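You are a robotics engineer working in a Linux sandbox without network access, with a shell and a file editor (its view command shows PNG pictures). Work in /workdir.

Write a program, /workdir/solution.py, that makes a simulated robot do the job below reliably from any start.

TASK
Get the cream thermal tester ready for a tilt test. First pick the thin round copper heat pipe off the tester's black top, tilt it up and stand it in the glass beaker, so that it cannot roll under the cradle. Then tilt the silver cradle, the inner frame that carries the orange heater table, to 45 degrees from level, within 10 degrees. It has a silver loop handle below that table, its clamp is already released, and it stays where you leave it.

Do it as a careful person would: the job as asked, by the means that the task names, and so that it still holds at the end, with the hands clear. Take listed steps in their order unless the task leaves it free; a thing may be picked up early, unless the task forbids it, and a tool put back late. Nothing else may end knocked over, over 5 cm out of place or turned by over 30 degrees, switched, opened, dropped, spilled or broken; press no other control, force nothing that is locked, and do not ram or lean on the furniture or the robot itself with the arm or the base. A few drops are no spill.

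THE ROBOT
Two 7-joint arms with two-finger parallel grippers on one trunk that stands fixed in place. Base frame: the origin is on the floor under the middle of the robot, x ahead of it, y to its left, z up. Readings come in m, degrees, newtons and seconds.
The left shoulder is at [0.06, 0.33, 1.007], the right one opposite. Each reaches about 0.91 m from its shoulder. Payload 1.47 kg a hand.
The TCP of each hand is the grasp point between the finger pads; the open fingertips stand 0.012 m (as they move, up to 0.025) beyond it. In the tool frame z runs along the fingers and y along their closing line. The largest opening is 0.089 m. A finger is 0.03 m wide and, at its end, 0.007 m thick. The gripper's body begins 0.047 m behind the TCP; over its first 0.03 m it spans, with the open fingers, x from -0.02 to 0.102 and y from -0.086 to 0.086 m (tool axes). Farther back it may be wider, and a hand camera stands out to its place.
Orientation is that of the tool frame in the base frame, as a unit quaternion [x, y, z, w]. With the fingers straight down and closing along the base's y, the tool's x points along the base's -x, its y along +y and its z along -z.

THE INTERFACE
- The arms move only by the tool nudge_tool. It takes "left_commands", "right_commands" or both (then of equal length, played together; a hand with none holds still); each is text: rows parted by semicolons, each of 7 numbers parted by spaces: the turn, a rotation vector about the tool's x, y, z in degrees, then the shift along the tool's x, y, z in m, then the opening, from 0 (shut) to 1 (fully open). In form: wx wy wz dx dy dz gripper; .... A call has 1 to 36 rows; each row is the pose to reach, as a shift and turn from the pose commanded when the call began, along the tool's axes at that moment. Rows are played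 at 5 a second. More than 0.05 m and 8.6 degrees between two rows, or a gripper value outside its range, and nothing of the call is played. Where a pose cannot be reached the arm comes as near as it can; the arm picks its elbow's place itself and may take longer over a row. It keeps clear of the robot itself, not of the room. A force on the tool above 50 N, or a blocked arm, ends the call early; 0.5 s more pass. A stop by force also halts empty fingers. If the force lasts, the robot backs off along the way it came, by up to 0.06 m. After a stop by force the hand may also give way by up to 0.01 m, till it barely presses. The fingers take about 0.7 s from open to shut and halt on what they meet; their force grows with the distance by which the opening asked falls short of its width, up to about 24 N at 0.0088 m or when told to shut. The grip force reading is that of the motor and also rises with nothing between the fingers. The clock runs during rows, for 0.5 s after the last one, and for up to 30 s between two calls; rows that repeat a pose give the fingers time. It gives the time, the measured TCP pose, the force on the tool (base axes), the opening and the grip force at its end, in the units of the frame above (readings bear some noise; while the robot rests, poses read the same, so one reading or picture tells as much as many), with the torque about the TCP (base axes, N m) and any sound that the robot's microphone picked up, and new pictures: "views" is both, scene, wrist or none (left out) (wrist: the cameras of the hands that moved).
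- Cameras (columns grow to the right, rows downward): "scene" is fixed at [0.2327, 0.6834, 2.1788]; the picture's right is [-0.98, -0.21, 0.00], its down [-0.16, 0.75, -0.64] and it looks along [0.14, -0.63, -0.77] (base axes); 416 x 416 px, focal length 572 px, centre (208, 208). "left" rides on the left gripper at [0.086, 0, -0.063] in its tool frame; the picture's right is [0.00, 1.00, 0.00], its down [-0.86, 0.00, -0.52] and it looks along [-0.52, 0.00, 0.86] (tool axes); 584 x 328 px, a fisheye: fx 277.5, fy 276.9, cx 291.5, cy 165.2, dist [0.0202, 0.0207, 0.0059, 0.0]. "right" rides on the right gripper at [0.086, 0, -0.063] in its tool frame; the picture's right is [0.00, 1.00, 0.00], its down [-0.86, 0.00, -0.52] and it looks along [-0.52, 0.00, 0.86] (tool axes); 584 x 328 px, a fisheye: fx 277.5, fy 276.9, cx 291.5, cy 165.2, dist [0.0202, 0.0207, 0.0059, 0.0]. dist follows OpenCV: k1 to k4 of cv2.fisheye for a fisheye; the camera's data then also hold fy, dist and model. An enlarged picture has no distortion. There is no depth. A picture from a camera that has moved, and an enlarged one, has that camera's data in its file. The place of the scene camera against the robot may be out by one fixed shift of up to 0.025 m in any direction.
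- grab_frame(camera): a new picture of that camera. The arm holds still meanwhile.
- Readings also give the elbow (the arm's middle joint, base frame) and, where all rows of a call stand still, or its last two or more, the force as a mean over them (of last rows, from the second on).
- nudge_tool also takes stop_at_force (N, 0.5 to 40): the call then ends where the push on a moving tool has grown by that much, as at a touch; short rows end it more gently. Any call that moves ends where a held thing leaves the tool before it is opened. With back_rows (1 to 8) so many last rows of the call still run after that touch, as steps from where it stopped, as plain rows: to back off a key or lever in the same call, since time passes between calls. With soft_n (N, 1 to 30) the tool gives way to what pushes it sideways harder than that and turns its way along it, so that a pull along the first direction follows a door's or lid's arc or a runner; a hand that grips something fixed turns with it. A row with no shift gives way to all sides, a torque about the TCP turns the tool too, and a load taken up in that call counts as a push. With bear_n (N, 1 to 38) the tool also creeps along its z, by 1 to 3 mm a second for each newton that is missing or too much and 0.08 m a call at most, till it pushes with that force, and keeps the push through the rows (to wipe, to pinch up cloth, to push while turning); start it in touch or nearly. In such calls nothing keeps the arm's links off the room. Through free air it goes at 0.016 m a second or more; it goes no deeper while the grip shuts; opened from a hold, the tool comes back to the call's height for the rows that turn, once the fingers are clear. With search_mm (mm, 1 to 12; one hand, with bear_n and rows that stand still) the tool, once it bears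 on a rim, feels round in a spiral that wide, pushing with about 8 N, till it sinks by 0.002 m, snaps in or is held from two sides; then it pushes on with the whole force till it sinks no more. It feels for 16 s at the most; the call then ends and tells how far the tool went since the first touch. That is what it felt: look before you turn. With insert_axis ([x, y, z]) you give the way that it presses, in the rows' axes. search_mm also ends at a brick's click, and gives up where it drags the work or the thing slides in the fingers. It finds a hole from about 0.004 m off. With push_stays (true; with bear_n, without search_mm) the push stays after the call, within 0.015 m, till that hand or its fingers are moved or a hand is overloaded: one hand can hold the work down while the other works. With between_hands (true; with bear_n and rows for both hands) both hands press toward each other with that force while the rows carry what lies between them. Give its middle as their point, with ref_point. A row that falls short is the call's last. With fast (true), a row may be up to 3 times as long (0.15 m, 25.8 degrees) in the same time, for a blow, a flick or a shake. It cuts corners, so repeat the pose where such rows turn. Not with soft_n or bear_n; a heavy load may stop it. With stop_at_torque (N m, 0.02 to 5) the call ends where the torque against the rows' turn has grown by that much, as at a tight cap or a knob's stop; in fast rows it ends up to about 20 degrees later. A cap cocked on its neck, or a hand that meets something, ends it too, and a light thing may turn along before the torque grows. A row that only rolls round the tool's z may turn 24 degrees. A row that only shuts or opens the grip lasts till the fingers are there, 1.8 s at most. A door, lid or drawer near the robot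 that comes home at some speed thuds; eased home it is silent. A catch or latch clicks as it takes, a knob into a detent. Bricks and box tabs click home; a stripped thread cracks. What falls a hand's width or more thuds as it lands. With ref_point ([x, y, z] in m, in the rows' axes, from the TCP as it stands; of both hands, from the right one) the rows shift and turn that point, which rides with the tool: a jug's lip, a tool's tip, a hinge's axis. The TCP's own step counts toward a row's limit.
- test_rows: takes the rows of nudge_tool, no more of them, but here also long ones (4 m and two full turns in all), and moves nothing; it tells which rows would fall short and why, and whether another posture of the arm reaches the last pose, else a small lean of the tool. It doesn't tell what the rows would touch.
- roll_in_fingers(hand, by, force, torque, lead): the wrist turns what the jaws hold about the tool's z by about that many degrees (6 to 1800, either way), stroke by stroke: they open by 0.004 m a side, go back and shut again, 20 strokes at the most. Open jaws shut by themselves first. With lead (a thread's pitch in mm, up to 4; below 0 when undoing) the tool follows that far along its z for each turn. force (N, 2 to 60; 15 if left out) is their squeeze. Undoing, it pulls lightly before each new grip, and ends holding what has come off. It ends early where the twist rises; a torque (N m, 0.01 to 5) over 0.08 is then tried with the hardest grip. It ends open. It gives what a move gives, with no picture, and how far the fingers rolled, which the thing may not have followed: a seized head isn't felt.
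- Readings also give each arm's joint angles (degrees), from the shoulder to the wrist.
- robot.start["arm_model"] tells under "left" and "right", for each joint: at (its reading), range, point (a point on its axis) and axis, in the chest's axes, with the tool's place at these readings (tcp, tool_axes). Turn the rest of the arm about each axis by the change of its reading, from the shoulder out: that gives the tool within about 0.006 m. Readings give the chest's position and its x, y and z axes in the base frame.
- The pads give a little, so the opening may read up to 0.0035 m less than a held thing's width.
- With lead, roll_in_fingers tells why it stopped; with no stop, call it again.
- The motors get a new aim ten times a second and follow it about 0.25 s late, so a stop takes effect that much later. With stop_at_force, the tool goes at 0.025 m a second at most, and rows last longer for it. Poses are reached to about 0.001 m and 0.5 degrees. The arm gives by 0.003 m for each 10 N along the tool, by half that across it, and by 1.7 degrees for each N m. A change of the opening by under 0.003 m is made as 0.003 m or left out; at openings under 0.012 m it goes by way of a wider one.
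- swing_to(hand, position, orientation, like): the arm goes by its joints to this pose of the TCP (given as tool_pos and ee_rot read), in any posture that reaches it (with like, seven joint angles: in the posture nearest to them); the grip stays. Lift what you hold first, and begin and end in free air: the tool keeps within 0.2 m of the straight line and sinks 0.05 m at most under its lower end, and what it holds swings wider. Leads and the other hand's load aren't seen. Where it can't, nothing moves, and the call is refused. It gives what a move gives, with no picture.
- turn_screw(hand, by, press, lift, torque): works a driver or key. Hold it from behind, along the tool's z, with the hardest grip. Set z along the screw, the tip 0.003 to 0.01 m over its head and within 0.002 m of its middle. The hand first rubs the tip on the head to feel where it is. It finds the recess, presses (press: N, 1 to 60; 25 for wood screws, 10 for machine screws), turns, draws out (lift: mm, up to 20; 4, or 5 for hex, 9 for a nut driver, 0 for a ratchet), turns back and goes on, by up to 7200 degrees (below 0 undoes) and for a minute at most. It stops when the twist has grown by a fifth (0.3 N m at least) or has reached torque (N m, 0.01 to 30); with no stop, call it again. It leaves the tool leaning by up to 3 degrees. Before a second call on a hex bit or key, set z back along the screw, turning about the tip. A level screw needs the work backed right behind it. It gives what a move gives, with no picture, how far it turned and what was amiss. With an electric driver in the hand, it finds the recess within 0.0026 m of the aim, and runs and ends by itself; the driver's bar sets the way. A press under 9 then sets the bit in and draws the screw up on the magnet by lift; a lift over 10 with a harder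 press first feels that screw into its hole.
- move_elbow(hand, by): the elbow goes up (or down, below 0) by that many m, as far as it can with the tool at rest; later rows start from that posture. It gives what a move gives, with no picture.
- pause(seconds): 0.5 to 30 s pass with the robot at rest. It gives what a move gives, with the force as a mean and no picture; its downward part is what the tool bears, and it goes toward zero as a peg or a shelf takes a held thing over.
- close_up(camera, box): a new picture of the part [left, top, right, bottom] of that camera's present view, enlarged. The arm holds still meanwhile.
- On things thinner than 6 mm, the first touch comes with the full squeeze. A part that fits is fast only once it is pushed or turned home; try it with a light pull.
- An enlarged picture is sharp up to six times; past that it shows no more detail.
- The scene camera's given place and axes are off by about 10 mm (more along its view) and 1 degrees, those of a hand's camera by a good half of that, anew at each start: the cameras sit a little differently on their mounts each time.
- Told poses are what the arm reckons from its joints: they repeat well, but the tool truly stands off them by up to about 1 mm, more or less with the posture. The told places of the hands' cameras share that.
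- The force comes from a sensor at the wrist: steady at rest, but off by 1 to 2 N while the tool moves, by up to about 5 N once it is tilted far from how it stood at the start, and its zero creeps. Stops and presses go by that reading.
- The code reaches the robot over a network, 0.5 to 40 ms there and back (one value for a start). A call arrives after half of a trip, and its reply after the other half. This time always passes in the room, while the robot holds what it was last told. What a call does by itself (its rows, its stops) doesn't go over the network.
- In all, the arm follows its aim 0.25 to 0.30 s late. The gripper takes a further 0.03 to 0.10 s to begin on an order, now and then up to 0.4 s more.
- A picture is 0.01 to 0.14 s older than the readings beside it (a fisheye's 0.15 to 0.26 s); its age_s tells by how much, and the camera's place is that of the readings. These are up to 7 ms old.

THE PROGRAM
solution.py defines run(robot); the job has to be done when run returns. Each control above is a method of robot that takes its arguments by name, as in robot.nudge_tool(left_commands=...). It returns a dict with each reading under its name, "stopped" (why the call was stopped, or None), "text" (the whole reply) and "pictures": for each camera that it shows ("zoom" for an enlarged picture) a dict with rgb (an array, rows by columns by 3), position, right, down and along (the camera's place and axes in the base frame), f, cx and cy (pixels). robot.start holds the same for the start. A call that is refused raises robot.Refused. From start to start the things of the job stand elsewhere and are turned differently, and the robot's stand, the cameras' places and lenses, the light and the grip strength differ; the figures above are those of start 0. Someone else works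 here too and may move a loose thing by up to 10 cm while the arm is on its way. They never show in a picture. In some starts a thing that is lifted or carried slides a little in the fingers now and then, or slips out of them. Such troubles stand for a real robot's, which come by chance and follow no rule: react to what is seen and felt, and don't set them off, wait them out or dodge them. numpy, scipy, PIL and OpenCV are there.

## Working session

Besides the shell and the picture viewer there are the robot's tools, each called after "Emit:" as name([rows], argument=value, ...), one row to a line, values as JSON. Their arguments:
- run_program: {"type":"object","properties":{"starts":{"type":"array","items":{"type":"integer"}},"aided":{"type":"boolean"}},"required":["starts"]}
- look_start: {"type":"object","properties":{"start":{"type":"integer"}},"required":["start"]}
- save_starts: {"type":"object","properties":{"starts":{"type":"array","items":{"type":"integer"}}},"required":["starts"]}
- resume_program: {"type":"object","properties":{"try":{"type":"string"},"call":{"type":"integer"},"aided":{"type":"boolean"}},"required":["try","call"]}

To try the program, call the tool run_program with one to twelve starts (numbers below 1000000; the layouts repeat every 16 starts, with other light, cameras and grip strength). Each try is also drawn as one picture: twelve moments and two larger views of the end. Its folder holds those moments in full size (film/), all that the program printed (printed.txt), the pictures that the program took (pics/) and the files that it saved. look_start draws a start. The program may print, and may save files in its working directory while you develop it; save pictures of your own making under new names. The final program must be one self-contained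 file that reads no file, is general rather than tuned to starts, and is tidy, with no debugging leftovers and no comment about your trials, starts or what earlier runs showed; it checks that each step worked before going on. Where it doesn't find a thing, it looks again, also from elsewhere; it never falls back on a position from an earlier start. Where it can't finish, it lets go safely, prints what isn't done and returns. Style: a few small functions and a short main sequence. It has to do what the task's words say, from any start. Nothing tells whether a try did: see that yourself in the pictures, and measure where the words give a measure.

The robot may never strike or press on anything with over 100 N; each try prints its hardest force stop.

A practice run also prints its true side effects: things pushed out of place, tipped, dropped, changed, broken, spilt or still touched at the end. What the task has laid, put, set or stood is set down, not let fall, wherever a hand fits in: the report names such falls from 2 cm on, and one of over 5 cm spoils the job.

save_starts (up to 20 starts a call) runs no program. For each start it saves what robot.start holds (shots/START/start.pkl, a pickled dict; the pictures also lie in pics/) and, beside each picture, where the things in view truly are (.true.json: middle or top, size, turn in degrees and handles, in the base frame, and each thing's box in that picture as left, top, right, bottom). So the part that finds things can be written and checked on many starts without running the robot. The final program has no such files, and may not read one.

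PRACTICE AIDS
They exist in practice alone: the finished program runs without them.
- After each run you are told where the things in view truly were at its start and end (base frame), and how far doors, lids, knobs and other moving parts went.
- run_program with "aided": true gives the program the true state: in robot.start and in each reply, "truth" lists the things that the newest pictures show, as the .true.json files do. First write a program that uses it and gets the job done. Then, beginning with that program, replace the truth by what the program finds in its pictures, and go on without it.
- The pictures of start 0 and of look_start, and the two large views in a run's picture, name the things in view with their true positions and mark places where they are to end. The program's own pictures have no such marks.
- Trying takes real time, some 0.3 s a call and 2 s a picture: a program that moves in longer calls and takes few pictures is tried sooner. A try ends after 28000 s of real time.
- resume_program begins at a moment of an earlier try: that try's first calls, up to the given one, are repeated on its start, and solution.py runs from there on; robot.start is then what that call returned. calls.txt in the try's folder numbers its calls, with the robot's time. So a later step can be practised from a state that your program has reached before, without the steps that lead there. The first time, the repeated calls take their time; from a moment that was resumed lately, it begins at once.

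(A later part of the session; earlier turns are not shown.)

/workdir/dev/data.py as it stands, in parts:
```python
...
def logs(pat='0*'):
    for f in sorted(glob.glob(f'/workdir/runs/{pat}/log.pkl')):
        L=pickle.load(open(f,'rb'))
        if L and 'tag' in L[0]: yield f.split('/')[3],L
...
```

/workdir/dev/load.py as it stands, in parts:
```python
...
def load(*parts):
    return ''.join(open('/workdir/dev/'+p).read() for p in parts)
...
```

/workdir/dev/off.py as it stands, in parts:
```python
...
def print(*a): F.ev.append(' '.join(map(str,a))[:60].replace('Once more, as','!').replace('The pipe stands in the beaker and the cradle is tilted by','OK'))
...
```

```bash
cd /workdir/dev; cat p4_task.py; cat build.py
```

```text
# ---------------------------------------------------------------- looking around

def park(cell, arm):
    """Take an idle arm out to its own side."""
    side = np.sign(arm.points[0, 1])
    poses = [[frame(heading(180 + side * a), -Z, arm.points[0] + 0.38 * heading(side * a) + height * Z)]
             for a in (50, 70, 90, 110) for height in (0.2, 0.3)]
    cell.approach(arm, poses, np.repeat([0.6, 0.2, 0, 0.2], 2))


def view(cell, arm, target, distances, elevations, azimuths=range(0, 360, 45), rolls=(0, 90, 180, 270)):
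    """A picture of the target from a place with a clear line of sight; earlier choices are preferred."""
    poses, costs = [], []
    for (rank, distance), elevation, azimuth in product(enumerate(distances), elevations, azimuths):
        eye = target + distance * (np.sin(np.radians(elevation)) * Z + np.cos(np.radians(elevation)) * heading(azimuth))
        sight = cell.fixed_gap(np.linspace(target + 0.03 * Z, eye, 12)[2:]).min()
        for roll in rolls:
            camera = frame(heading(azimuth + 90 + roll), target - eye, eye) @ turn(X, -8)
            poses.append([camera @ np.linalg.inv(HAND_CAMERA)])
            costs.append(0.5 * rank + abs(elevation - elevations[0]) / 25 + 60 * max(0.05 - sight, 0))
    cell.approach(arm, poses, np.array(costs))
    return cell.picture(arm)


def locate_tester(cell):
    """Find the tester with the hands' cameras, lifting and turning them till they show it."""
    pictures = [arm.own(cell.robot.start["pictures"][arm.side]) for arm in cell.arms]
    homes = [arm.tool for arm in cell.arms]
    for spin in (0, 50, -50, 100, -100, None):
        cell.tester = find_tester(pictures)
        if cell.tester is not None:
            return
        if spin is not None:
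            for arm, home in zip(cell.arms, homes):
                cell.move(arm, [shift(0.1 * Z) @ home @ turn(Z, spin)])
            pictures = [cell.picture(arm) for arm in cell.arms]
    raise Failed("the tester is not in sight")


def locate_beaker(cell, arm, guesses):
    """Look down at each guess from close by, till the beaker is seen there."""
    for guess in guesses:
        for _ in range(2):
            rims = grid(shift(guess), (-0.18, 0.18), (-0.18, 0.18), 0.0015)
            fit = beaker_fit(view(cell, arm, guess, (0.2, 0.26), (80, 65)), rims)
            found = rims[np.unravel_index(fit.argmax(), fit.shape)]
            print("beaker", found, fit.max(), np.linalg.norm(found - guess))  # DEV
            if fit.max() > 0.52 and np.linalg.norm(found - guess) < 0.03:
                cell.beaker = found
                return
            if fit.max() < 0.45:
                break
            guess = found
    raise Failed("the beaker is not in sight")


def survey(cell, arm):
    """Look over the whole top from three places, others each time: for the tall things, the beaker and the pipe."""
    cell.unknown_height, cell.beaker = TALLEST, None
    front = np.degrees(np.arctan2(cell.tester[1, 0], cell.tester[0, 0])) + 180
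    pictures = [view(cell, arm, apply(cell.tester, (-0.04, y, 0) + RNG.uniform(-0.03, 0.03, 3) * (X + Y)), (0.46, 0.4),
                     (75, 65), front + np.array([-15, 0, 15]), (0, 180)) for y in (-0.6, -0.42, -0.24)]
    tester = find_tester(pictures)
    cell.tester = cell.tester if tester is None else tester
    cell.clutter, cell.unknown_height = find_clutter(pictures, cell.tester), BEAKER_HEIGHT
    rims = grid(cell.tester @ shift(BEAKER_HEIGHT * Z), *WORK_AREA, 0.0015)
    fit = np.mean([ndimage.maximum_filter(beaker_fit(picture, rims), 9) for picture in pictures], 0)
    room = np.minimum(box_gap(rims - BEAKER_HEIGHT * Z, cell.tester, FITTINGS), column_gap(rims, cell.clutter))
    fit = ndimage.gaussian_filter(fit, 2) - 0.15 * (room < 0.02)
    print("clutter", cell.clutter, [(rims[k], fit[k]) for k in peaks(fit, 3, 61)])  # DEV
    locate_beaker(cell, arm, [rims[k] for k in peaks(fit, 4, 61)])
    cell.clutter = cell.clutter[np.linalg.norm(cell.clutter[:, :2] - cell.beaker[:2], axis=1) > 0.045]
    cell.unknown_height = 0
    locate_pipe(cell, pictures)


def locate_pipe(cell, pictures):
    plane = cell.tester @ shift(PIPE_RADIUS * Z)
    ends, fit = max((find_pipe(picture, plane, *WORK_AREA) for picture in pictures), key=lambda found: found[1])
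    print("pipe", ends.mean(0), fit)  # DEV
    cell.pipe = ends if fit > 0.3 else None
    if cell.pipe is None:
        raise Failed("the pipe is not in sight")


def pipe_stands(cell, arm):
    """Whether two pictures from different sides show the pipe rising from the beaker's floor through its rim."""
    cell.clutter = np.r_[cell.clutter, [(*cell.beaker[:2], 0.055, TOP_HEIGHT + 0.15)]]
    feet, rims = (cell.beaker - depth * Z + 0.036 * np.sqrt(RNG.random((3000, 1))) * heading(RNG.uniform(0, 360, 3000))
                  for depth in (BEAKER_HEIGHT - 0.005, 0))
    ends = np.stack([feet, feet + PIPE_LENGTH * unit(rims - feet)], 1)
    azimuths, seen = np.arange(0, 360, 30), 0
    for _ in range(3):
        picture = view(cell, arm, cell.beaker - 0.02 * Z, (0.28, 0.35), (55, 70), azimuths, (0, 180))
        print("stands", pipe_fit(picture, ends).max())  # DEV
        seen += pipe_fit(picture, ends).max() > 0.3
        if seen == 2:
            return True
        azimuths = azimuths[heading(azimuths) @ unit((picture["position"] - cell.beaker) * (X + Y)) < 0.8]
    return False


# ---------------------------------------------------------------- the pipe

def pipe_frame(ends):
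    return frame(ends[1] - ends[0], Z, ends[0])


def grasp_route(pipe, camera_side, stub=STUB, lean=0, yaw=0):
    """Tool poses down to the pipe, a stub's length from its first end, leaning along it and turned a little."""
    along = unit(pipe[1] - pipe[0])
    tips = pipe[0] + stub * along + (0.015 * abs(np.sin(np.radians(lean))) - PIPE_RADIUS) * Z
    grasp = turn(Z, yaw, tips) @ frame(camera_side * along, -Z, tips) @ turn(Y, lean)
    return np.array([grasp @ shift(-(FINGER_REACH + back) * Z) for back in (0.12, 0.06, 0.003)])


def grasp_routes(cell, stubs=(STUB,), leans=(0,), yaws=(0,)):
    """The ways down to the pipe that have room for the hand, and their costs."""
    routes, costs = [], []
    for pipe, camera_side, stub, lean, yaw in product((cell.pipe, cell.pipe[::-1]), (-1, 1), stubs, leans, yaws):
        route = grasp_route(pipe, camera_side, stub, lean, yaw)
        if abs(yaw) <= abs(lean) and cell.hand_gaps(route).min() > 0.005:
            swung = cell.crowding(apply(turn(Z, yaw, route[-1, :3, 3]), np.linspace(*pipe, 12)))[1:].sum()
            routes.append(route)
            costs.append(0.5 * (camera_side > 0) + abs(lean) / 50 + abs(yaw) / 10 + (stub < STUB) + 100 * swung)
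    return np.array(routes), np.array(costs)


def correction(cell, arm, planned):
    """Look at the pipe again; the small motion from where it was planned to be to where it is."""
    locate_pipe(cell, [cell.picture(arm)])
    seen = min(cell.pipe, cell.pipe[::-1], key=lambda ends: np.linalg.norm(ends - planned))
    if np.linalg.norm(seen - planned, axis=1).max() > 0.028:
        raise Failed("the pipe lies elsewhere now")
    return pipe_frame(seen) @ np.linalg.inv(pipe_frame(planned))


def touch_down(cell, arm, pose):
    """Go slowly down past the pose till the fingertips meet the top; True if they did."""
    return not cell.move(arm, [shift(-0.014 * Z) @ pose], 0.0012, stop_at_force=4)


def grip_pipe(cell, arm, grasps):
    """Shut the fingers on the lying pipe, looking at it twice on the way down; returns the tool's pose above it."""
    planned = cell.pipe
    above, _, grasp = cell.approach(arm, *grasps)
    motion = correction(cell, arm, planned)
    try:
        if not cell.move(arm, [motion @ above, shift(0.012 * Z) @ motion @ grasp], 0.012, stop_at_force=6):
            raise Failed("something is in the way to the pipe")
        grasp = correction(cell, arm, planned) @ grasp
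        cell.move(arm, [shift(0.01 * Z) @ grasp])
        if not touch_down(cell, arm, grasp):
            raise Failed("the fingers did not reach the top")
        cell.move(arm, [shift(-0.0012 * Z) @ arm.tool])
        cell.set_grip(arm, 0)
        print("grip", arm.opening, arm.tool[2, 3] - grasp[2, 3], arm.force, np.degrees(np.arcsin(arm.tool[2, 0])))  # DEV
        if not 0.005 < arm.opening < 0.016:
            raise Failed("the fingers missed the pipe")
    except Failed:
        cell.set_grip(arm, OPEN)
        cell.move(arm, [shift(0.01 * Z) @ arm.tool, motion @ above])
        locate_pipe(cell, [cell.picture(arm)])
        raise
    tips = apply(arm.tool, FINGER_REACH * Z) * (X + Y) + cell.pipe[0] * Z
    lay, across = unit(cell.pipe[1] - cell.pipe[0]), arm.tool[:3, 1] * (X + Y)
    cell.pipe = tips + np.outer((cell.pipe - tips) @ lay, unit(lay - lay @ across * across))
    return motion @ above


def slide_routes(cell, start):
    """Ways for the tool to draw the gripped pipe over the top to where an upright hand fits over one of its ends."""
    routes, costs, points = [], [], np.linspace(*cell.pipe, 12)
    upright = np.array([grasp_route(pipe, side) for pipe in (cell.pipe, cell.pipe[::-1]) for side in (-1, 1)])
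    for far, way, spin in product((0.03, 0.06, 0.1, 0.15, 0.21), range(0, 360, 20), range(-60, 61, 15)):
        motions = [shift(f * far * heading(way)) @ turn(Z, f * spin, start[:3, 3]) for f in np.linspace(0, 1, 6)]
        swept = np.array([apply(motion, points) for motion in motions])
        crowding, on_strip = cell.crowding(swept), STRIP_EDGE - apply(np.linalg.inv(cell.tester), swept[-1])[:, 0]
        if (crowding < crowding[:, :1] + 0.003).all() and on_strip.mean() < 0.055 and on_strip.max() < 0.085:
            room = cell.hand_gaps(motions[-1] @ upright)[..., 4:].min((1, 2)).max()
            routes.append([motion @ start for motion in motions[1:]] + [motions[-1] @ start @ shift(-0.08 * Z)])
            costs.append(200 * max(0.045 - room, 0) + 50 * crowding[:, -1].sum() + 20 * max(on_strip.max() + 0.01, 0)
                         + 4 * far + abs(spin) / 100)
    return np.reshape(routes, (-1, 6, 4, 4)), np.array(costs)


def slide_clear(cell, arm, grasps):
    """Take a pipe that lies too near to something with a leaning hand, and draw it out into the open."""
    grip_pipe(cell, arm, grasps)
    lifted = shift(0.006 * Z) @ arm.tool
    routes, costs = slide_routes(cell, lifted)
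    costs += cell.effort(arm, routes, np.tile(arm.q, (len(routes), 1)))
    print("slide", len(routes), costs.min(initial=np.inf))  # DEV
    if np.isfinite(costs).any():
        cell.move(arm, [lifted, *routes[costs.argmin(), :-1]], 0.012)
        touch_down(cell, arm, arm.tool)
    cell.set_grip(arm, OPEN)
    cell.move(arm, [shift(0.003 * Z) @ arm.tool, arm.tool @ shift(-0.12 * Z)])
    locate_pipe(cell, [cell.picture(arm)])


def insert_routes(beaker, held):
    """Ways to lower the held pipe (its top and tip in the tool frame) into the beaker, leaning as it will rest."""
    routes, costs = [], []
    in_hand = frame(Z, held[1] - held[0], held[1])
    for azimuth, lean in product(range(0, 360, 15), (18, 10)):
        down = -np.cos(np.radians(lean)) * Z - np.sin(np.radians(lean)) * heading(azimuth)
        foot = beaker - BEAKER_HEIGHT / 2 * Z + down * (BEAKER_HEIGHT / 2 - 0.004) / -down[2]
        tools = [frame(heading(azimuth), down, tip) @ np.linalg.inv(in_hand)
                 for tip in (beaker + 0.035 * Z, beaker - 0.015 * Z, foot + 0.025 * Z, foot)]
        routes.append(tools + [tools[-1] @ shift(-0.1 * Z)])
        costs.append((18 - lean) / 16)
    return np.array(routes), np.array(costs)


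def lower_into_beaker(cell, arm, held):
    """Tilt the pipe up over the beaker and lower it till it bears on the floor there."""
    for _ in range(2):
        locate_beaker(cell, arm, [cell.beaker])
        above, inside, low, foot, _ = cell.approach(arm, *insert_routes(cell.beaker, held))
        if cell.move(arm, [inside, low], 0.012, stop_at_force=5):
            if not cell.move(arm, [shift(-0.02 * Z) @ foot], 0.0015, stop_at_force=2):
                print("bottom", arm.tool[2, 3] - foot[2, 3])  # DEV
                return
        cell.move(arm, [shift(0.01 * Z) @ arm.tool, above])
    raise Failed("the pipe does not go into the beaker")


def carry_to_beaker(cell, arm, grasps):
    """Pick the pipe up by its end and stand it in the beaker; if that fails, lay it back."""
    above = grip_pipe(cell, arm, grasps)
    held = apply(np.linalg.inv(arm.tool), cell.pipe)
    held, cell.pipe = held[np.argsort(np.abs(held[:, 0]))], None
    arm.carry([(*point, 0.005) for point in np.linspace(*held, 11)[:-1]])
    try:
        cell.move(arm, [shift(0.02 * Z) @ arm.tool, above], 0.012)
        lower_into_beaker(cell, arm, held)
    except Failed:
        if arm.loaded:
            cell.approach(arm, [[above]])
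        raise
    cell.set_grip(arm, OPEN)
    cell.move(arm, [arm.tool @ shift(-0.1 * Z)])


def let_go(cell, arm):
    """Open the hand; a pipe that it still holds is first set down below it."""
    loaded, here = arm.loaded, arm.tool
    arm.carry([])
    if loaded:
        cell.move(arm, [shift(-0.4 * Z) @ here], 0.003, stop_at_force=4)
    cell.set_grip(arm, OPEN)
    if loaded:
        cell.move(arm, [here])


def stand_pipe(cell, arm):
    """Work on till the pipe is seen to stand in the beaker."""
    for _ in range(14):
        try:
            if cell.pipe is None:
                if cell.beaker is not None and pipe_stands(cell, arm):
                    return
                survey(cell, arm)
            if cell.options(arm, *(grasps := grasp_routes(cell))):
                carry_to_beaker(cell, arm, grasps)
            elif cell.options(arm, *(grasps := grasp_routes(cell, *LEANING_GRASPS))):
                slide_clear(cell, arm, grasps)
            else:
                cell.clutter[:, 2] = np.maximum(cell.clutter[:, 2] - 0.006, 0.03)
        except Failed as trouble:
            print("Once more, as", trouble)
            let_go(cell, arm)
    raise Failed("the pipe was not seen to stand in the beaker")


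# ---------------------------------------------------------------- the cradle

def handle_routes(cell):
    """Ways to take the handle's bar between the pads, swing it up and back off; their costs; the cradle's turn on the way."""
    routes, costs = [], []
    tilts = (GOAL_TILT - cell.tilt) * np.array([0, 0, 1, 2, 3, 3]) / 3
    for yaw, pitch, roll in product((0, 15, -15, 30, -30), (0, -15, 15), (1, -1)):
        grasp = shift(HANDLE) @ turn(Y, pitch) @ turn(Z, yaw) @ frame(roll * Y, X, (-0.006, 0, 0))
        routes.append([cell.cradle(cell.tilt + tilt) @ grasp @ shift(-back * Z)
                       for tilt, back in zip(tilts, (0.07, 0, 0, 0, 0, 0.08))])
        costs.append(abs(yaw) / 40 + abs(pitch) / 40)
    return np.array(routes), np.array(costs), tilts


def swing_handle(cell, arm):
    """Grip the bar and take it along its arc, giving way across the arc; True if it got to the goal in the fingers."""
    def spoke():
        return (apply(np.linalg.inv(cell.tester), arm.tool[:3, 3]) - PIVOT) * (X + Z)

    first, before, unloaded = spoke(), cell.tilt, arm.force
    cell.set_grip(arm, 0)
    for _ in range(10):
        if not 0.005 < arm.opening < 0.013:
            return False
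        cell.tilt = before + np.degrees(np.arctan2(np.cross(first, spoke())[1], first @ spoke()))
        print("tilt", cell.tilt, arm.force - unloaded, arm.opening)  # DEV
        if cell.tilt > GOAL_TILT - 1:
            return True
        along = cell.tester[:3, :3] @ unit(np.cross(Y, spoke()))
        pull = arm.force - unloaded
        give = shift((pull - pull @ along * along) / 8000)
        grip = np.linalg.inv(cell.cradle(cell.tilt)) @ arm.tool
        tilts = np.linspace(cell.tilt, min(cell.tilt + 8, GOAL_TILT + 0.5), 6)[1:]
        cell.move(arm, [give @ cell.cradle(tilt) @ grip for tilt in tilts], stop_at_force=25)
    return False


def tilt_cradle(cell):
    """Tilt the cradle by its handle, with the arm that does so more easily; after a miss, look at the tester again."""
    cell.avoid_handle = False
    for _ in range(3):
        plan = handle_routes(cell)
        arm = min(cell.arms, key=lambda arm: min((way[0] for way in cell.options(arm, *plan)), default=np.inf))
        park(cell, cell.other(arm))
        route = cell.approach(arm, *plan)
        if not cell.move(arm, route[1:2], 0.012, stop_at_force=6):
            cell.move(arm, [arm.tool @ shift(-0.008 * Z)])
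        done = swing_handle(cell, arm)
        cell.set_grip(arm, OPEN)
        cell.move(arm, [arm.tool @ shift(-0.08 * Z)])
        if done:
            return
        tester = find_tester([view(cell, arm, apply(cell.tester, (STRIP_EDGE, -0.25, 0)), (0.35, 0.42), (75, 60))])
        cell.tester = cell.tester if tester is None else tester
    raise Failed("the handle did not come along")


def run(robot):
    cell = Cell(robot)
    left, right = cell.arms
    to_do = ["standing the pipe in the beaker", "tilting the cradle"]
    try:
        locate_tester(cell)
        for arm in cell.arms:
            cell.set_grip(arm, OPEN)
        park(cell, left)
        stand_pipe(cell, right)
        to_do.pop(0)
        tilt_cradle(cell)
        print("The pipe stands in the beaker and the cradle is tilted by %.0f degrees." % cell.tilt)
    except (Failed, robot.Refused) as trouble:
        for arm in cell.arms:
            let_go(cell, arm)
        print("Not done: %s (%s)." % (" and ".join(to_do), trouble))
import sys
s=''.join(open('/workdir/dev/'+p).read() for p in('p1_geom.py','p2_motion.py','p3_see.py','p4_task.py'))
if sys.argv[1]=='final': s=''.join(l for l in s.splitlines(True) if '# DEV' not in l)
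else: s+=open('/workdir/dev/spy.py').read()
compile(s,'s','exec'); open('/workdir/solution.py','w').write(s); print(len(s.splitlines()))
```

```bash
cd /workdir/dev; cat spy.py load.py data.py sh2.py; ls; ls /workdir/runs | tail -30; cat off.py
```

```text
import pickle, builtins, sys
np.set_printoptions(suppress=True, linewidth=200, precision=4)
_out = open('trace.txt', 'w')
def print(*a):
    builtins.print(*a, file=_out, flush=True)
    if str(a[0])[:4] in ('Once', 'Not ', 'The '): builtins.print(*a)
def _tags():
    f, t = sys._getframe(2), []
    while f: t.append(f.f_code.co_name); f = f.f_back
    return [n for n in t if n in ('locate_tester', 'locate_beaker', 'survey', 'pipe_stands', 'correction', 'grip_pipe', 'slide_clear', 'lower_into_beaker', 'carry_to_beaker', 'let_go', 'tilt_cradle', 'park')] or ['run']
class Spy:
    def __init__(s, robot):
        s.r = robot; s.start = robot.start; s.Refused = robot.Refused; s.T = {t['name']: t for t in robot.start.get('truth', [])}; s.last = robot.start; s.n = 0
        s.log = [dict(tag='start', cam=c, zoom=False, pic=p, truth=dict(s.T), state={a: b for a, b in robot.start.items() if a not in ('pictures', 'text', 'truth')}) for c, p in robot.start['pictures'].items()]
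    def __getattr__(s, name):
        def f(**k):
            tag = _tags()[0]; s.n += 1
            try: r = getattr(s.r, name)(**k)
            except s.r.Refused as e:
                print('  REFUSED', s.n, tag, name, str(e)[:100]); raise
            if 'clock' in r: s.last = r
            for t in r.get('truth', []):
                o = s.T.get(t['name'])
                if o and 'size' in t and np.linalg.norm(np.subtract(o['centre'], t['centre'])) > 0.004:
                    print('  MOVED', s.n, tag, t['name'], o['centre'], '->', t['centre'], o['yaw'], t['yaw'], t['tilt'])
                s.T[t['name']] = t
            if r['stopped']: print('  stop', s.n, tag, name, r['stopped'][:100])
            for key in r:
                if 'sound' in key or 'heard' in key: print('  ', s.n, key, r[key])
            for c, p in r['pictures'].items():
                print('  pic', s.n, len(s.log), tag, s.last['clock'])
                s.log.append(dict(tag=tag, cam=k.get('camera', c), zoom=c == 'zoom', pic=p, truth=dict(s.T), state={a: b for a, b in s.last.items() if a not in ('pictures', 'text', 'truth')}))
            return r
        return f

_run = run
def run(robot):
    S = Spy(robot)
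    try: _run(S)
    finally: pickle.dump(S.log, open('log.pkl', 'wb'))
import json,pickle,time,sys,glob,os
from data import *
def load(*parts):
    return ''.join(open('/workdir/dev/'+p).read() for p in parts)
import numpy as np
from scipy.spatial.transform import Rotation
np.set_printoptions(suppress=True,linewidth=200,precision=3)
def withtool(pic,state,side):
    if side=='scene': return pic
    M=np.eye(4); M[:3,:3]=Rotation.from_quat(state[side+'_ee_rot']).as_matrix(); M[:3,3]=state[side+'_tool_pos']
    return dict(pic,tool=M,opening=state[side+'_opening'])
STARTS=sorted(int(d) for d in os.listdir('/workdir/shots'))
import glob,pickle,json,sys,re
import numpy as np
from mont import mont
def logs(pat='0*'):
    for f in sorted(glob.glob(f'/workdir/runs/{pat}/log.pkl')):
        L=pickle.load(open(f,'rb'))
        if L and 'tag' in L[0]: yield f.split('/')[3],L
def ttester(T):
    c=T['tester tilting cradle']; ax=np.array(c['axis']); ax=ax/np.linalg.norm(ax); M=np.eye(4)
    M[:3,0]=np.cross(ax,[0,0,1]); M[:3,1]=ax; M[:3,3]=[c['pivot'][0],c['pivot'][1],0.911]; return M
def tpipe(T):
    p=T['round heat pipe']; a=np.radians(p['yaw']); return np.array(p['centre'])+np.outer([-0.08,0.08],[np.cos(a),np.sin(a),0])
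def tbeaker(T): return np.array(T['glass beaker']['centre'])+[0,0,0.0475]
def start(s):
    T={}
    for c in ['scene','left','right']:
        for t in json.load(open(f'/workdir/shots/{s}/pics/000_{c}.true.json'))['things']: T.setdefault(t['name'],t)
    return pickle.load(open(f'/workdir/shots/{s}/start.pkl','rb')),T
from load import *
import cv2
exec(load('p1_geom.py','p2_motion.py','p3_see.py'))
ims=[]
for a in sys.argv[2:]:
    pat,ks=a.split(':'); name,L=next(logs(pat))
    for k in map(int,ks.split(',')):
        e=L[k]; im=np.ascontiguousarray(e['pic']['rgb'][...,::-1]); cv2.putText(im,'%s %d %s'%(name[-3:],k,e['tag']),(5,15),0,0.5,(0,255,255),1); ims.append(im)
mont(ims,int(sys.argv[1]),'../v/m.png')
__pycache__
aid1.py
an1.py
an2.py
base.py
build.py
data.py
dbg1.py
dbg2.py
dbg3.py
ex1.py
ex2.py
ex3.py
ex4.py
ex5.py
ex6.py
ex7.py
feas.py
feas2.py
feas3.py
load.py
mont.py
o1.txt
o2.txt
off.py
off2.py
old
p1_geom.py
p2_motion.py
p3_see.py
p4_task.py
quiet.py
sh1.py
sh2.py
spy.py
t1.py
t2.py
tri.py
tv1.py
tv2.py
tv3.py
tv4.py
tv5.py
tv6.py
tv7.py
tv8.py
tv9.py
011_start41
011_start42
011_start43
012_start39
013_start22
013_start33
013_start34
013_start36
013_start37
013_start38
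013_start40
013_start41
014_start32
015_start32
016_start48
016_start49
016_start50
016_start63
017_start51
017_start52
017_start53
017_start54
017_start55
017_start56
017_start57
017_start58
017_start59
017_start60
017_start61
017_start62
from load import *
exec(''.join(l for l in load('p1_geom.py','p2_motion.py','p3_see.py','p4_task.py').splitlines(True) if '# DEV' not in l))
def parse(T):
    tester=ttester(T); cl=np.array([[*apply(tester,[0.035,-0.465,0])[:2],0.045,1.08],[*apply(tester,[0.09,-0.38,0])[:2],0.045,1.161]])
    return tester,tpipe(T),tbeaker(T),cl
class Fake:
    class Refused(Exception): pass
    def __init__(s,n):
        s.start,T=start(n); s.state=dict(s.start,stopped=None); s.n=0; s.tester,s.pipe,s.beaker,s.cl=parse(T); s.held=None; s.ev=[]; s.standing=False
    def put(s,hand,q):
        a=s.cell.arms[hand=='right']; M=a.tools(q)[0]
        s.state.update({hand+'_joint angles':np.degrees(q),hand+'_tool_pos':M[:3,3],hand+'_ee_rot':Rotation.from_matrix(M[:3,:3]).as_quat(),'stopped':None})
        if s.held is not None and hand=='right': s.pipe=apply(M,s.held)
        return M
    def swing_to(s,hand,position,orientation,like):
        s.put(hand,np.radians(like)); s.n+=1; return s.state
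    def grab_frame(s,camera):
        a=s.cell.arms[camera=='right']; return {'pictures':{camera:{'position':(a.tool@HAND_CAMERA)[:3,3]}}}
    def nudge_tool(s,stop_at_force=None,**k):
        (key,text),=k.items(); hand=key[:-9]; a=s.cell.arms[hand=='right']; q=a.q[None]
        for r in np.array([r.split() for r in text.split(';')],float):
            M=np.eye(4); M[:3,:3]=Rotation.from_rotvec(r[:3],degrees=True).as_matrix(); M[:3,3]=r[3:6]
            q,ok=a.solve((a.tool@M)[None],q,8); M=s.put(hand,q[0])
            if r[6]==0:
                s.state[hand+'_opening']=0.008
                if s.held is None and not s.standing: 
                    tips=apply(M,0.025*Z)*(X+Y)+s.pipe[0]*Z; lay=unit(s.pipe[1]-s.pipe[0]); ac=M[:3,1]; s.pipe=tips+np.outer((s.pipe-tips)@lay,unit(lay-lay@ac*ac)); s.held=apply(np.linalg.inv(M),s.pipe)
            else:
                s.state[hand+'_opening']=0.035
                if s.held is not None:
                    s.held=None; s.standing=abs(s.pipe[0,2]-s.pipe[1,2])>0.1
            low=apply(M,[(0.015,0,0.025),(-0.015,0,0.025)])[:,2].min()
            if stop_at_force and (low<0.911 or (s.held is not None and s.pipe[:,2].min()<0.913)): s.state['stopped']='touch'; break
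        return s.state
def find_tester(p): return F.tester
def find_clutter(p,t): return F.cl.copy()
def beaker_fit(p,rims): return 0.8*np.exp(-(np.linalg.norm(rims-F.beaker,axis=-1)/0.02)**2)
def find_pipe(p,*a):
    e=F.pipe.copy(); e[:,2]=0.915; return e,0.6
def pipe_fit(p,ends): return np.array([0.6*F.standing])
_sc,_cb=slide_clear,carry_to_beaker
def slide_clear(c,a,g):
    p=F.pipe.mean(0); F.ev.append('slide'); _sc(c,a,g); F.ev.append('%.2f'%np.linalg.norm(F.pipe.mean(0)-p))
def carry_to_beaker(c,a,g): F.ev.append('carry'); _cb(c,a,g)
_C=Cell
def Cell(r): r.cell=_C(r); return r.cell
def print(*a): F.ev.append(' '.join(map(str,a))[:60].replace('Once more, as','!').replace('The pipe stands in the beaker and the cradle is tilted by','OK'))
import builtins
if __name__=='__main__':
    seed=int(sys.argv[1]); rng=np.random.default_rng(seed)
    for n in [int(a) for a in sys.argv[2:]] or range(16):
        t0=time.time(); F=Fake(n)
        while seed:
            p=F.pipe+rng.uniform(0.05,0.1)*heading(rng.uniform(0,360)); pts=np.linspace(*p,20); loc=apply(np.linalg.inv(F.tester),pts)
            if min(box_gap(pts,F.tester,FITTINGS).min(),column_gap(pts,[*F.cl,(*F.beaker[:2],0.0355,2)]).min())>0.012 and loc[:,0].min()>-0.205: F.pipe=p; break
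        loc=apply(np.linalg.inv(F.tester),F.pipe)[:,:2].ravel()
        run(F); builtins.print(n,loc.round(2),F.n,*F.ev,round(time.time()-t0),flush=True)
```

```bash
cd /workdir/runs; for s in 58 60 59; do echo == $s; cat 017_start$s/printed.txt | cut -c1-220; done
```

```text
== 58
Once more, as the right arm finds no clear way
The pipe stands in the beaker and the cradle is tilted by 45 degrees.
== 60
Once more, as the pipe is not in sight
Once more, as the pipe is not in sight
Once more, as the beaker is not in sight
Once more, as the pipe is not in sight
Once more, as the beaker is not in sight
Once more, as the beaker is not in sight
Once more, as the right arm finds no clear way
Once more, as the beaker is not in sight
Once more, as the beaker is not in sight
Once more, as the beaker is not in sight
Once more, as the beaker is not in sight
Once more, as the beaker is not in sight
Once more, as the beaker is not in sight
Once more, as the beaker is not in sight
Not done: standing the pipe in the beaker and tilting the cradle (the pipe was not seen to stand in the beaker).
== 59
Once more, as the pipe left the fingers
Once more, as the pipe is not in sight
Once more, as the pipe is not in sight
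Once more, as the pipe is not in sight
Once more, as the pipe is not in sight
Once more, as the pipe is not in sight
Once more, as the pipe is not in sight
Once more, as the pipe is not in sight
Once more, as the pipe is not in sight
Once more, as the pipe is not in sight
Once more, as the pipe is not in sight
Once more, as the pipe is not in sight
Once more, as the pipe is not in sight
Not done: standing the pipe in the beaker and tilting the cradle (the pipe was not seen to stand in the beaker).
```

```bash
cd /workdir/runs; cat 017_start59/trace.txt | head -40; echo; cat 017_start58/trace.txt | head -60; echo; cat 017_start53/trace.txt | head -80
```

```text
  pic 10 3 survey 16.4
  pic 12 4 survey 18.5
  pic 14 5 survey 21.1
clutter [[ 0.7082 -0.2862  0.045   1.101 ]
 [ 0.7679 -0.2109  0.045   1.161 ]
 [ 0.5946 -0.6167  0.045   1.051 ]] [(array([ 0.498 , -0.1371,  1.006 ]), np.float64(0.621249862523772)), (array([ 0.5854, -0.5522,  1.006 ]), np.float64(0.23954048372397813)), (array([ 0.6715, -0.3508,  1.006 ]), np.float64(0.2390044737524937))]
  pic 16 6 locate_beaker 25.4
beaker [ 0.498  -0.1341  1.006 ] 0.6700507296866247 0.003000000000000169
pipe [0.524 0.031 0.915] 0.6288075664391121
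  pic 20 7 correction 33.3
pipe [0.5173 0.0335 0.915 ] 0.5518551121155421
  pic 22 8 correction 39.0
pipe [0.5163 0.0385 0.915 ] 0.5234946310520172
  stop 24 grip_pipe nudge_tool stopped in row 15 (right hand): the force on the tool changed by as much as was asked; the commanded
grip 0.0079 -0.002379339749345899 [-0.4  0.4  3.5] 10.239441616702571
slide 89 10.16825912851822
  MOVED 27 slide_clear round heat pipe [0.517, 0.027, 0.916] -> [0.514, 0.039, 0.92] 86.0 56.0 1
  MOVED 28 slide_clear round heat pipe [0.514, 0.039, 0.92] -> [0.515, 0.039, 0.916] 56.0 56.0 1
  stop 28 slide_clear nudge_tool stopped in row 8 (right hand): the force on the tool changed by as much as was asked; the commanded 
  pic 31 9 slide_clear 56.4
pipe [0.5155 0.0455 0.915 ] 0.5808094007273515
  pic 38 10 correction 64.8
pipe [0.5178 0.0365 0.915 ] 0.658047283689181
  pic 40 11 correction 70.4
pipe [0.5143 0.035  0.915 ] 0.6448039648433527
  stop 42 grip_pipe nudge_tool stopped in row 15 (right hand): the force on the tool changed by as much as was asked; the commanded
grip 0.0077 -0.0023000000000000798 [-0.8  0.7  3.3] 0.053603074368619275
  MOVED 45 carry_to_beaker round heat pipe [0.516, 0.038, 0.916] -> [0.48, -0.01, 0.935] 56.0 45.0 19
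  MOVED 46 locate_beaker round heat pipe [0.48, -0.01, 0.935] -> [0.547, -0.276, 0.004] 45.0 -179.0 5
  stop 46 locate_beaker swing_to stopped (right hand): the held thing left the tool; the commanded pose is now the measured one
   46 heard thud
Once more, as the pipe left the fingers
  pic 50 12 pipe_stands 86.6
stands -0.25563385275503
  pic 53 13 pipe_stands 90.0
stands -0.25814770845075447
  pic 56 14 pipe_stands 93.5
stands -0.23123091335097948
  pic 61 15 survey 101.2
  pic 63 16 survey 103.8

  pic 7 3 survey 11.2
  pic 11 4 survey 16.1
  pic 13 5 survey 17.8
clutter [[ 0.6613 -0.305   0.045   1.091 ]
 [ 0.6958 -0.2098  0.045   1.161 ]] [(array([ 0.5163, -0.4032,  1.006 ]), np.float64(0.4461562363273518)), (array([ 0.606 , -0.3503,  1.006 ]), np.float64(0.22425780118718103)), (array([ 0.5302, -0.4692,  1.006 ]), np.float64(0.21721987789647557))]
  pic 15 6 locate_beaker 22.8
beaker [ 0.5148 -0.4032  1.006 ] 0.6133745693502567 0.0014999999999998348
pipe [ 0.5474 -0.0793  0.915 ] 0.5744967979068557
  pic 21 7 correction 33.1
pipe [ 0.5483 -0.0686  0.915 ] 0.5119977034628391
  pic 23 8 correction 38.9
pipe [ 0.5471 -0.0673  0.915 ] 0.515477541834116
  stop 25 grip_pipe nudge_tool stopped in row 16 (right hand): the force on the tool changed by as much as was asked; the commanded
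grip 0.0079 -0.0041000000000001036 [-0.1 -0.3  3.2] 0.020719979696482753
  MOVED 28 carry_to_beaker round heat pipe [0.55, -0.069, 0.915] -> [0.551, -0.07, 1.034] 159.0 160.0 2
  MOVED 29 locate_beaker round heat pipe [0.551, -0.07, 1.034] -> [0.522, -0.17, 1.186] 160.0 158.0 7
  MOVED 30 locate_beaker round heat pipe [0.522, -0.17, 1.186] -> [0.504, -0.393, 1.112] 158.0 135.0 14
  pic 31 9 locate_beaker 53.2
beaker [ 0.5118 -0.4017  1.006 ] 0.39626740464721616 0.0033541019662496627
Once more, as the right arm finds no clear way
  MOVED 32 let_go round heat pipe [0.504, -0.393, 1.112] -> [0.505, -0.392, 1.022] 135.0 135.0 14
  stop 32 let_go nudge_tool stopped in row 33 (right hand): the force on the tool changed by as much as was asked; the commanded
  MOVED 33 let_go round heat pipe [0.505, -0.392, 1.022] -> [0.497, -0.395, 1.011] 135.0 131.0 0
  MOVED 33 let_go glass beaker [0.511, -0.402, 0.959] -> [0.504, -0.406, 0.959] -30.0 -36.0 0
  pic 36 10 pipe_stands 66.5
stands 0.6956207181016604
  pic 39 11 pipe_stands 70.0
stands -0.09512900747358799
  pic 43 12 pipe_stands 75.2
stands 0.6983456611633301
tilt 0.03589331232576188 [0.3 0.2 0.8] 0.0084
tilt 5.203580512074316 [10.6  5.7 -9.6] 0.0084
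tilt 13.072248985888956 [ 10.9   6.1 -10.4] 0.0084
tilt 20.214242295153465 [  9.7   5.1 -13.3] 0.0084
tilt 28.071529617388787 [  9.3   3.  -13.7] 0.0084
tilt 36.11291063237272 [  7.5  -0.3 -16.4] 0.0084
tilt 45.0165877764386 [  7.7  -3.  -17.4] 0.0084
The pipe stands in the beaker and the cradle is tilted by 45 degrees.

  pic 8 3 survey 13.7
  pic 10 4 survey 15.8
  pic 12 5 survey 18.2
clutter [[ 0.663 -0.294  0.045  1.111]
 [ 0.713 -0.214  0.045  1.161]
 [ 0.538 -0.634  0.045  1.061]] [(array([ 0.463 , -0.1075,  1.006 ]), np.float64(0.5467417774828756)), (array([ 0.529 , -0.2665,  1.006 ]), np.float64(0.2232740232587015)), (array([ 0.5275, -0.3595,  1.006 ]), np.float64(0.22161065130258123))]
  pic 14 6 locate_beaker 23.1
beaker [ 0.463  -0.1105  1.006 ] 0.5974595166837114 0.002999999999999836
pipe [ 0.514  -0.3297  0.915 ] 0.5284777556856474
  pic 16 7 correction 26.9
pipe [ 0.5094 -0.3298  0.915 ] 0.5139395669102669
  pic 18 8 correction 33.1
pipe [ 0.5063 -0.331   0.915 ] 0.5375994741916656
  stop 20 grip_pipe nudge_tool stopped in row 14 (right hand): the force on the tool changed by as much as was asked; the commanded
grip 0.0074 -0.0017000000000000348 [-0.6 -0.1  3.9] 0.46450613141271246
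  MOVED 23 carry_to_beaker round heat pipe [0.514, -0.333, 0.916] -> [0.517, -0.331, 1.031] -7.0 -8.0 2
  MOVED 24 locate_beaker round heat pipe [0.517, -0.331, 1.031] -> [0.49, -0.112, 1.112] -8.0 0.0 11
  pic 25 9 locate_beaker 45.5
beaker [ 0.4645 -0.109   1.006 ] 0.39337260221969855 0.00212132034355988
  MOVED 26 carry_to_beaker round heat pipe [0.49, -0.112, 1.112] -> [0.518, -0.33, 1.033] 0.0 -8.0 3
Once more, as the beaker is not in sight
  MOVED 27 let_go round heat pipe [0.518, -0.33, 1.033] -> [0.517, -0.33, 0.926] -8.0 -8.0 3
  MOVED 28 let_go round heat pipe [0.517, -0.33, 0.926] -> [0.519, -0.33, 0.916] -8.0 -8.0 2
  stop 28 let_go nudge_tool stopped in row 6 (right hand): the force on the tool changed by as much as was asked; the commanded 
  pic 33 10 pipe_stands 64.9
stands -0.23936127095172802
  pic 36 11 pipe_stands 68.5
stands -0.20761559003343186
  pic 39 12 pipe_stands 72.1
stands -0.02679009052614371
  pic 43 13 survey 77.1
  pic 45 14 survey 79.6
  pic 47 15 survey 81.5
clutter [[ 0.6641 -0.2935  0.045   1.131 ]
 [ 0.7039 -0.2084  0.045   1.161 ]
 [ 0.54   -0.6338  0.045   1.031 ]] [(array([ 0.4636, -0.106 ,  1.006 ]), np.float64(0.5297781776249244)), (array([ 0.5975, -0.2391,  1.006 ]), np.float64(0.2126519501434045)), (array([ 0.5279, -0.5693,  1.006 ]), np.float64(0.2052215429418299))]
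  pic 49 16 locate_beaker 85.3
beaker [ 0.4636 -0.112   1.006 ] 0.6546131579568711 0.005999999999999839
pipe [ 0.521  -0.3313  0.915 ] 0.626926839351654
  pic 55 17 correction 93.8
pipe [ 0.52   -0.3298  0.915 ] 0.6951986265679201
  pic 57 18 correction 99.3
pipe [ 0.5207 -0.3318  0.915 ] 0.617040449132522
  stop 59 grip_pipe nudge_tool stopped in row 14 (right hand): the force on the tool changed by as much as was asked; the commanded
grip 0.0074 -0.0018000000000000238 [-0.5 -0.7  3.9] -0.33377272084429793
  MOVED 62 carry_to_beaker round heat pipe [0.519, -0.332, 0.916] -> [0.518, -0.328, 0.916] -9.0 -9.0 45
  stop 62 carry_to_beaker nudge_tool stopped in row 5 (right hand): the held thing left the tool; the commanded pose is now the measured 
Once more, as the pipe left the fingers
  pic 66 19 pipe_stands 112.7
stands -0.16048588789999485
  pic 69 20 pipe_stands 116.7
stands -0.2143197829524676
  pic 72 21 pipe_stands 120.1
stands -0.216242507720987
  pic 77 22 survey 127.2
  pic 79 23 survey 128.8
  pic 81 24 survey 130.5
clutter [[ 0.6583 -0.2896  0.045   1.161 ]
 [ 0.7077 -0.2043  0.045   1.161 ]
 [ 0.5407 -0.6304  0.045   1.041 ]] [(array([ 0.465, -0.103,  1.006]), np.float64(0.4334836166126813)), (array([ 0.4676, -0.0369,  1.006 ]), np.float64(0.2313811102179697)), (array([ 0.5313, -0.566 ,  1.006 ]), np.float64(0.21840887301619671))]
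  pic 83 25 locate_beaker 135.3
beaker [ 0.465 -0.112  1.006] 0.6739819509476735 0.008999999999999841
pipe [ 0.5231 -0.3258  0.915 ] 0.4795580705006917
  pic 88 26 correction 143.7
pipe [ 0.5209 -0.3283  0.915 ] 0.696627157429854
  pic 90 27 correction 149.3
pipe [ 0.5206 -0.3298  0.915 ] 0.6313063427805901
  stop 92 grip_pipe nudge_tool stopped in row 13 (right hand): the force on the tool changed by as much as was asked; the commanded
grip 0.0074 -0.0020000000000000018 [-0.9 -0.1  4.6] -0.22840037596033758
  MOVED 95 carry_to_beaker round heat pipe [0.518, -0.33, 0.916] -> [0.517, -0.328, 1.033] -10.0 -10.0 45
  MOVED 96 locate_beaker round heat pipe [0.517, -0.328, 1.033] -> [0.481, -0.219, 1.046] -10.0 -17.0 39
  MOVED 97 locate_beaker round heat pipe [0.481, -0.219, 1.046] -> [0.52, -0.184, 1.075] -17.0 -41.0 41
  pic 98 28 locate_beaker 161.9
beaker [ 0.4665 -0.109   1.006 ] 0.5579701008112012 0.0033541019662499108
  MOVED 99 lower_into_beaker round heat pipe [0.52, -0.184, 1.075] -> [0.457, -0.092, 1.13] -41.0 -35.0 50
  MOVED 100 lower_into_beaker round heat pipe [0.457, -0.092, 1.13] -> [0.46, -0.085, 1.12] -35.0 -76.0 78
  MOVED 101 lower_into_beaker round heat pipe [0.46, -0.085, 1.12] -> [0.464, -0.098, 1.018] -76.0 -75.0 78
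  MOVED 102 lower_into_beaker round heat pipe [0.464, -0.098, 1.018] -> [0.464, -0.098, 0.994] -75.0 -76.0 78
  stop 102 lower_into_beaker nudge_tool stopped in row 19 (right hand): the force on the tool changed by as much as was asked; the commanded
bottom -3.072040466656212e-05
```

```bash
cd /workdir/runs; ls 017_start59 017_start59/film; head -40 017_start59/calls.txt | cut -c1-260
```

```text
017_start59:
calls.txt
film
film.png
log.pkl
pics
printed.txt
solution.py
trace.txt

017_start59/film:
00_0s.png
01_25s.png
02_50s.png
03_70s.png
04_96s.png
05_123s.png
06_153s.png
07_191s.png
08_238s.png
09_283s.png
10_353s.png
11_417s.png
1 2.6 s nudge_tool
2 4.2 s nudge_tool
3 6.2 s swing_to
4 7.8 s swing_to
5 9.3 s swing_to
6 10.9 s swing_to
7 13.2 s swing_to
8 14.7 s swing_to
9 16.4 s swing_to
10 16.4 s grab_frame
11 18.5 s swing_to
12 18.5 s grab_frame
13 21.1 s swing_to
14 21.1 s grab_frame
15 25.4 s swing_to
16 25.4 s grab_frame
17 30.6 s swing_to
18 32.0 s swing_to
19 33.3 s swing_to
20 33.3 s grab_frame
21 39.0 s nudge_tool
22 39.0 s grab_frame
23 40.4 s nudge_tool
24 44.0 s nudge_tool
25 44.8 s nudge_tool
26 46.3 s nudge_tool
27 50.2 s nudge_tool
28 52.2 s nudge_tool
29 54.4 s nudge_tool
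30 56.4 s nudge_tool
31 56.4 s grab_frame
32 58.4 s swing_to
33 59.7 s swing_to
34 61.0 s swing_to
35 62.2 s swing_to
36 63.5 s swing_to
37 64.8 s swing_to
38 64.8 s grab_frame
39 70.4 s nudge_tool
40 70.4 s grab_frame
```

```bash
cd /workdir/runs; grep -c "left the tool" 01[1-7]*/trace.txt 01[1-7]*/printed.txt 2>/dev/null | grep -v ":0"; grep -v "^  pic\|^ \[" 017_start60/trace.txt | cut -c1-250 | head -24; grep "^  pic" 017_start60/trace.txt | head -20 | tr '\n' ';'
```

```text
011_start33/trace.txt:2
011_start36/trace.txt:4
011_start37/trace.txt:1
011_start38/trace.txt:1
011_start40/trace.txt:3
011_start41/trace.txt:1
013_start33/trace.txt:2
013_start41/trace.txt:1
016_start49/trace.txt:4
017_start53/trace.txt:1
017_start59/trace.txt:1
clutter [[ 0.666 -0.248  0.045  1.091]
beaker [ 0.5695 -0.48    1.006 ] 0.7043558213053283 0.00960468635614929
pipe [ 0.4765 -0.2707  0.915 ] 0.662572102000316
pipe [ 0.47   -0.2918  0.915 ] 0.6959944826861223
  MOVED 19 grip_pipe round heat pipe [0.471, -0.285, 0.916] -> [0.484, -0.207, 0.916] -148.0 -145.0 0
pipe [ 0.7479 -0.5438  0.915 ] 0.2614724226295948
pipe [ 0.4817 -0.216   0.915 ] 0.13483994081616402
Once more, as the pipe is not in sight
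stands -0.0415882458910346
stands -0.123122605184714
stands -0.1123308294142286
clutter [[ 0.6452 -0.2535  0.045   1.121 ]
beaker [ 0.5678 -0.4792  1.006 ] 0.7165708502010896 0.0087464278422679
pipe [ 0.4875 -0.1944  0.915 ] 0.36144850216805935
pipe [ 0.484  -0.2014  0.915 ] 0.26769951606790227
Once more, as the pipe is not in sight
stands -0.14700528079022965
stands -0.03504329671462377
stands -0.10396689300735791
clutter [[ 0.646 -0.248  0.045  1.121]
beaker [ 0.6505 -0.309   1.006 ] 0.4250789882198959 0.1838831150486638
beaker [ 0.541 -0.615  1.006] 0.2675585879785915 0.02333452377915609
beaker [ 0.7105 -0.168   1.006 ] 0.25689081017957655 0.18303688152937955
beaker [ 0.4765 -0.189   1.006 ] 0.31037726210811517 0.10446291207888075
  pic 8 3 survey 12.3;  pic 10 4 survey 14.4;  pic 12 5 survey 16.2;  pic 14 6 locate_beaker 20.6;  pic 18 7 correction 26.9;  pic 20 8 correction 33.2;  pic 23 9 grip_pipe 36.6;  pic 26 10 pipe_stands 41.3;  pic 29 11 pipe_stands 45.5;  pic 34 12 pipe_stands 52.4;  pic 38 13 survey 57.5;  pic 40 14 survey 59.2;  pic 42 15 survey 61.2;  pic 44 16 locate_beaker 65.8;  pic 48 17 correction 71.6;  pic 53 18 pipe_stands 78.8;  pic 57 19 pipe_stands 83.4;  pic 61 20 pipe_stands 88.1;  pic 64 21 survey 91.3;  pic 67 22 survey 95.2;
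```

```bash
cd /workdir/dev; cat > tp1.py <<'E'
from load import *
exec(load('p1_geom.py','p2_motion.py','p3_see.py'))
import pickle
D=[]
for name,L in logs('01[4-7]*'):
    for k,e in enumerate(L):
        T=e['truth']
        if e['tag'] in('survey','correction','grip_pipe','slide_clear','locate_beaker','pipe_stands') and 'round heat pipe' in T and 'tester tilting cradle' in T:
            D.append((name,k,e['tag']))
from collections import Counter
print(Counter(d[2] for d in D))
E
python3 tp1.py; python3 sh2.py 3 017_start60:3,4,5,6,7,8
```

```text
Counter({'survey': 144, 'locate_beaker': 98, 'pipe_stands': 95, 'correction': 68, 'slide_clear': 8, 'grip_pipe': 3})
```

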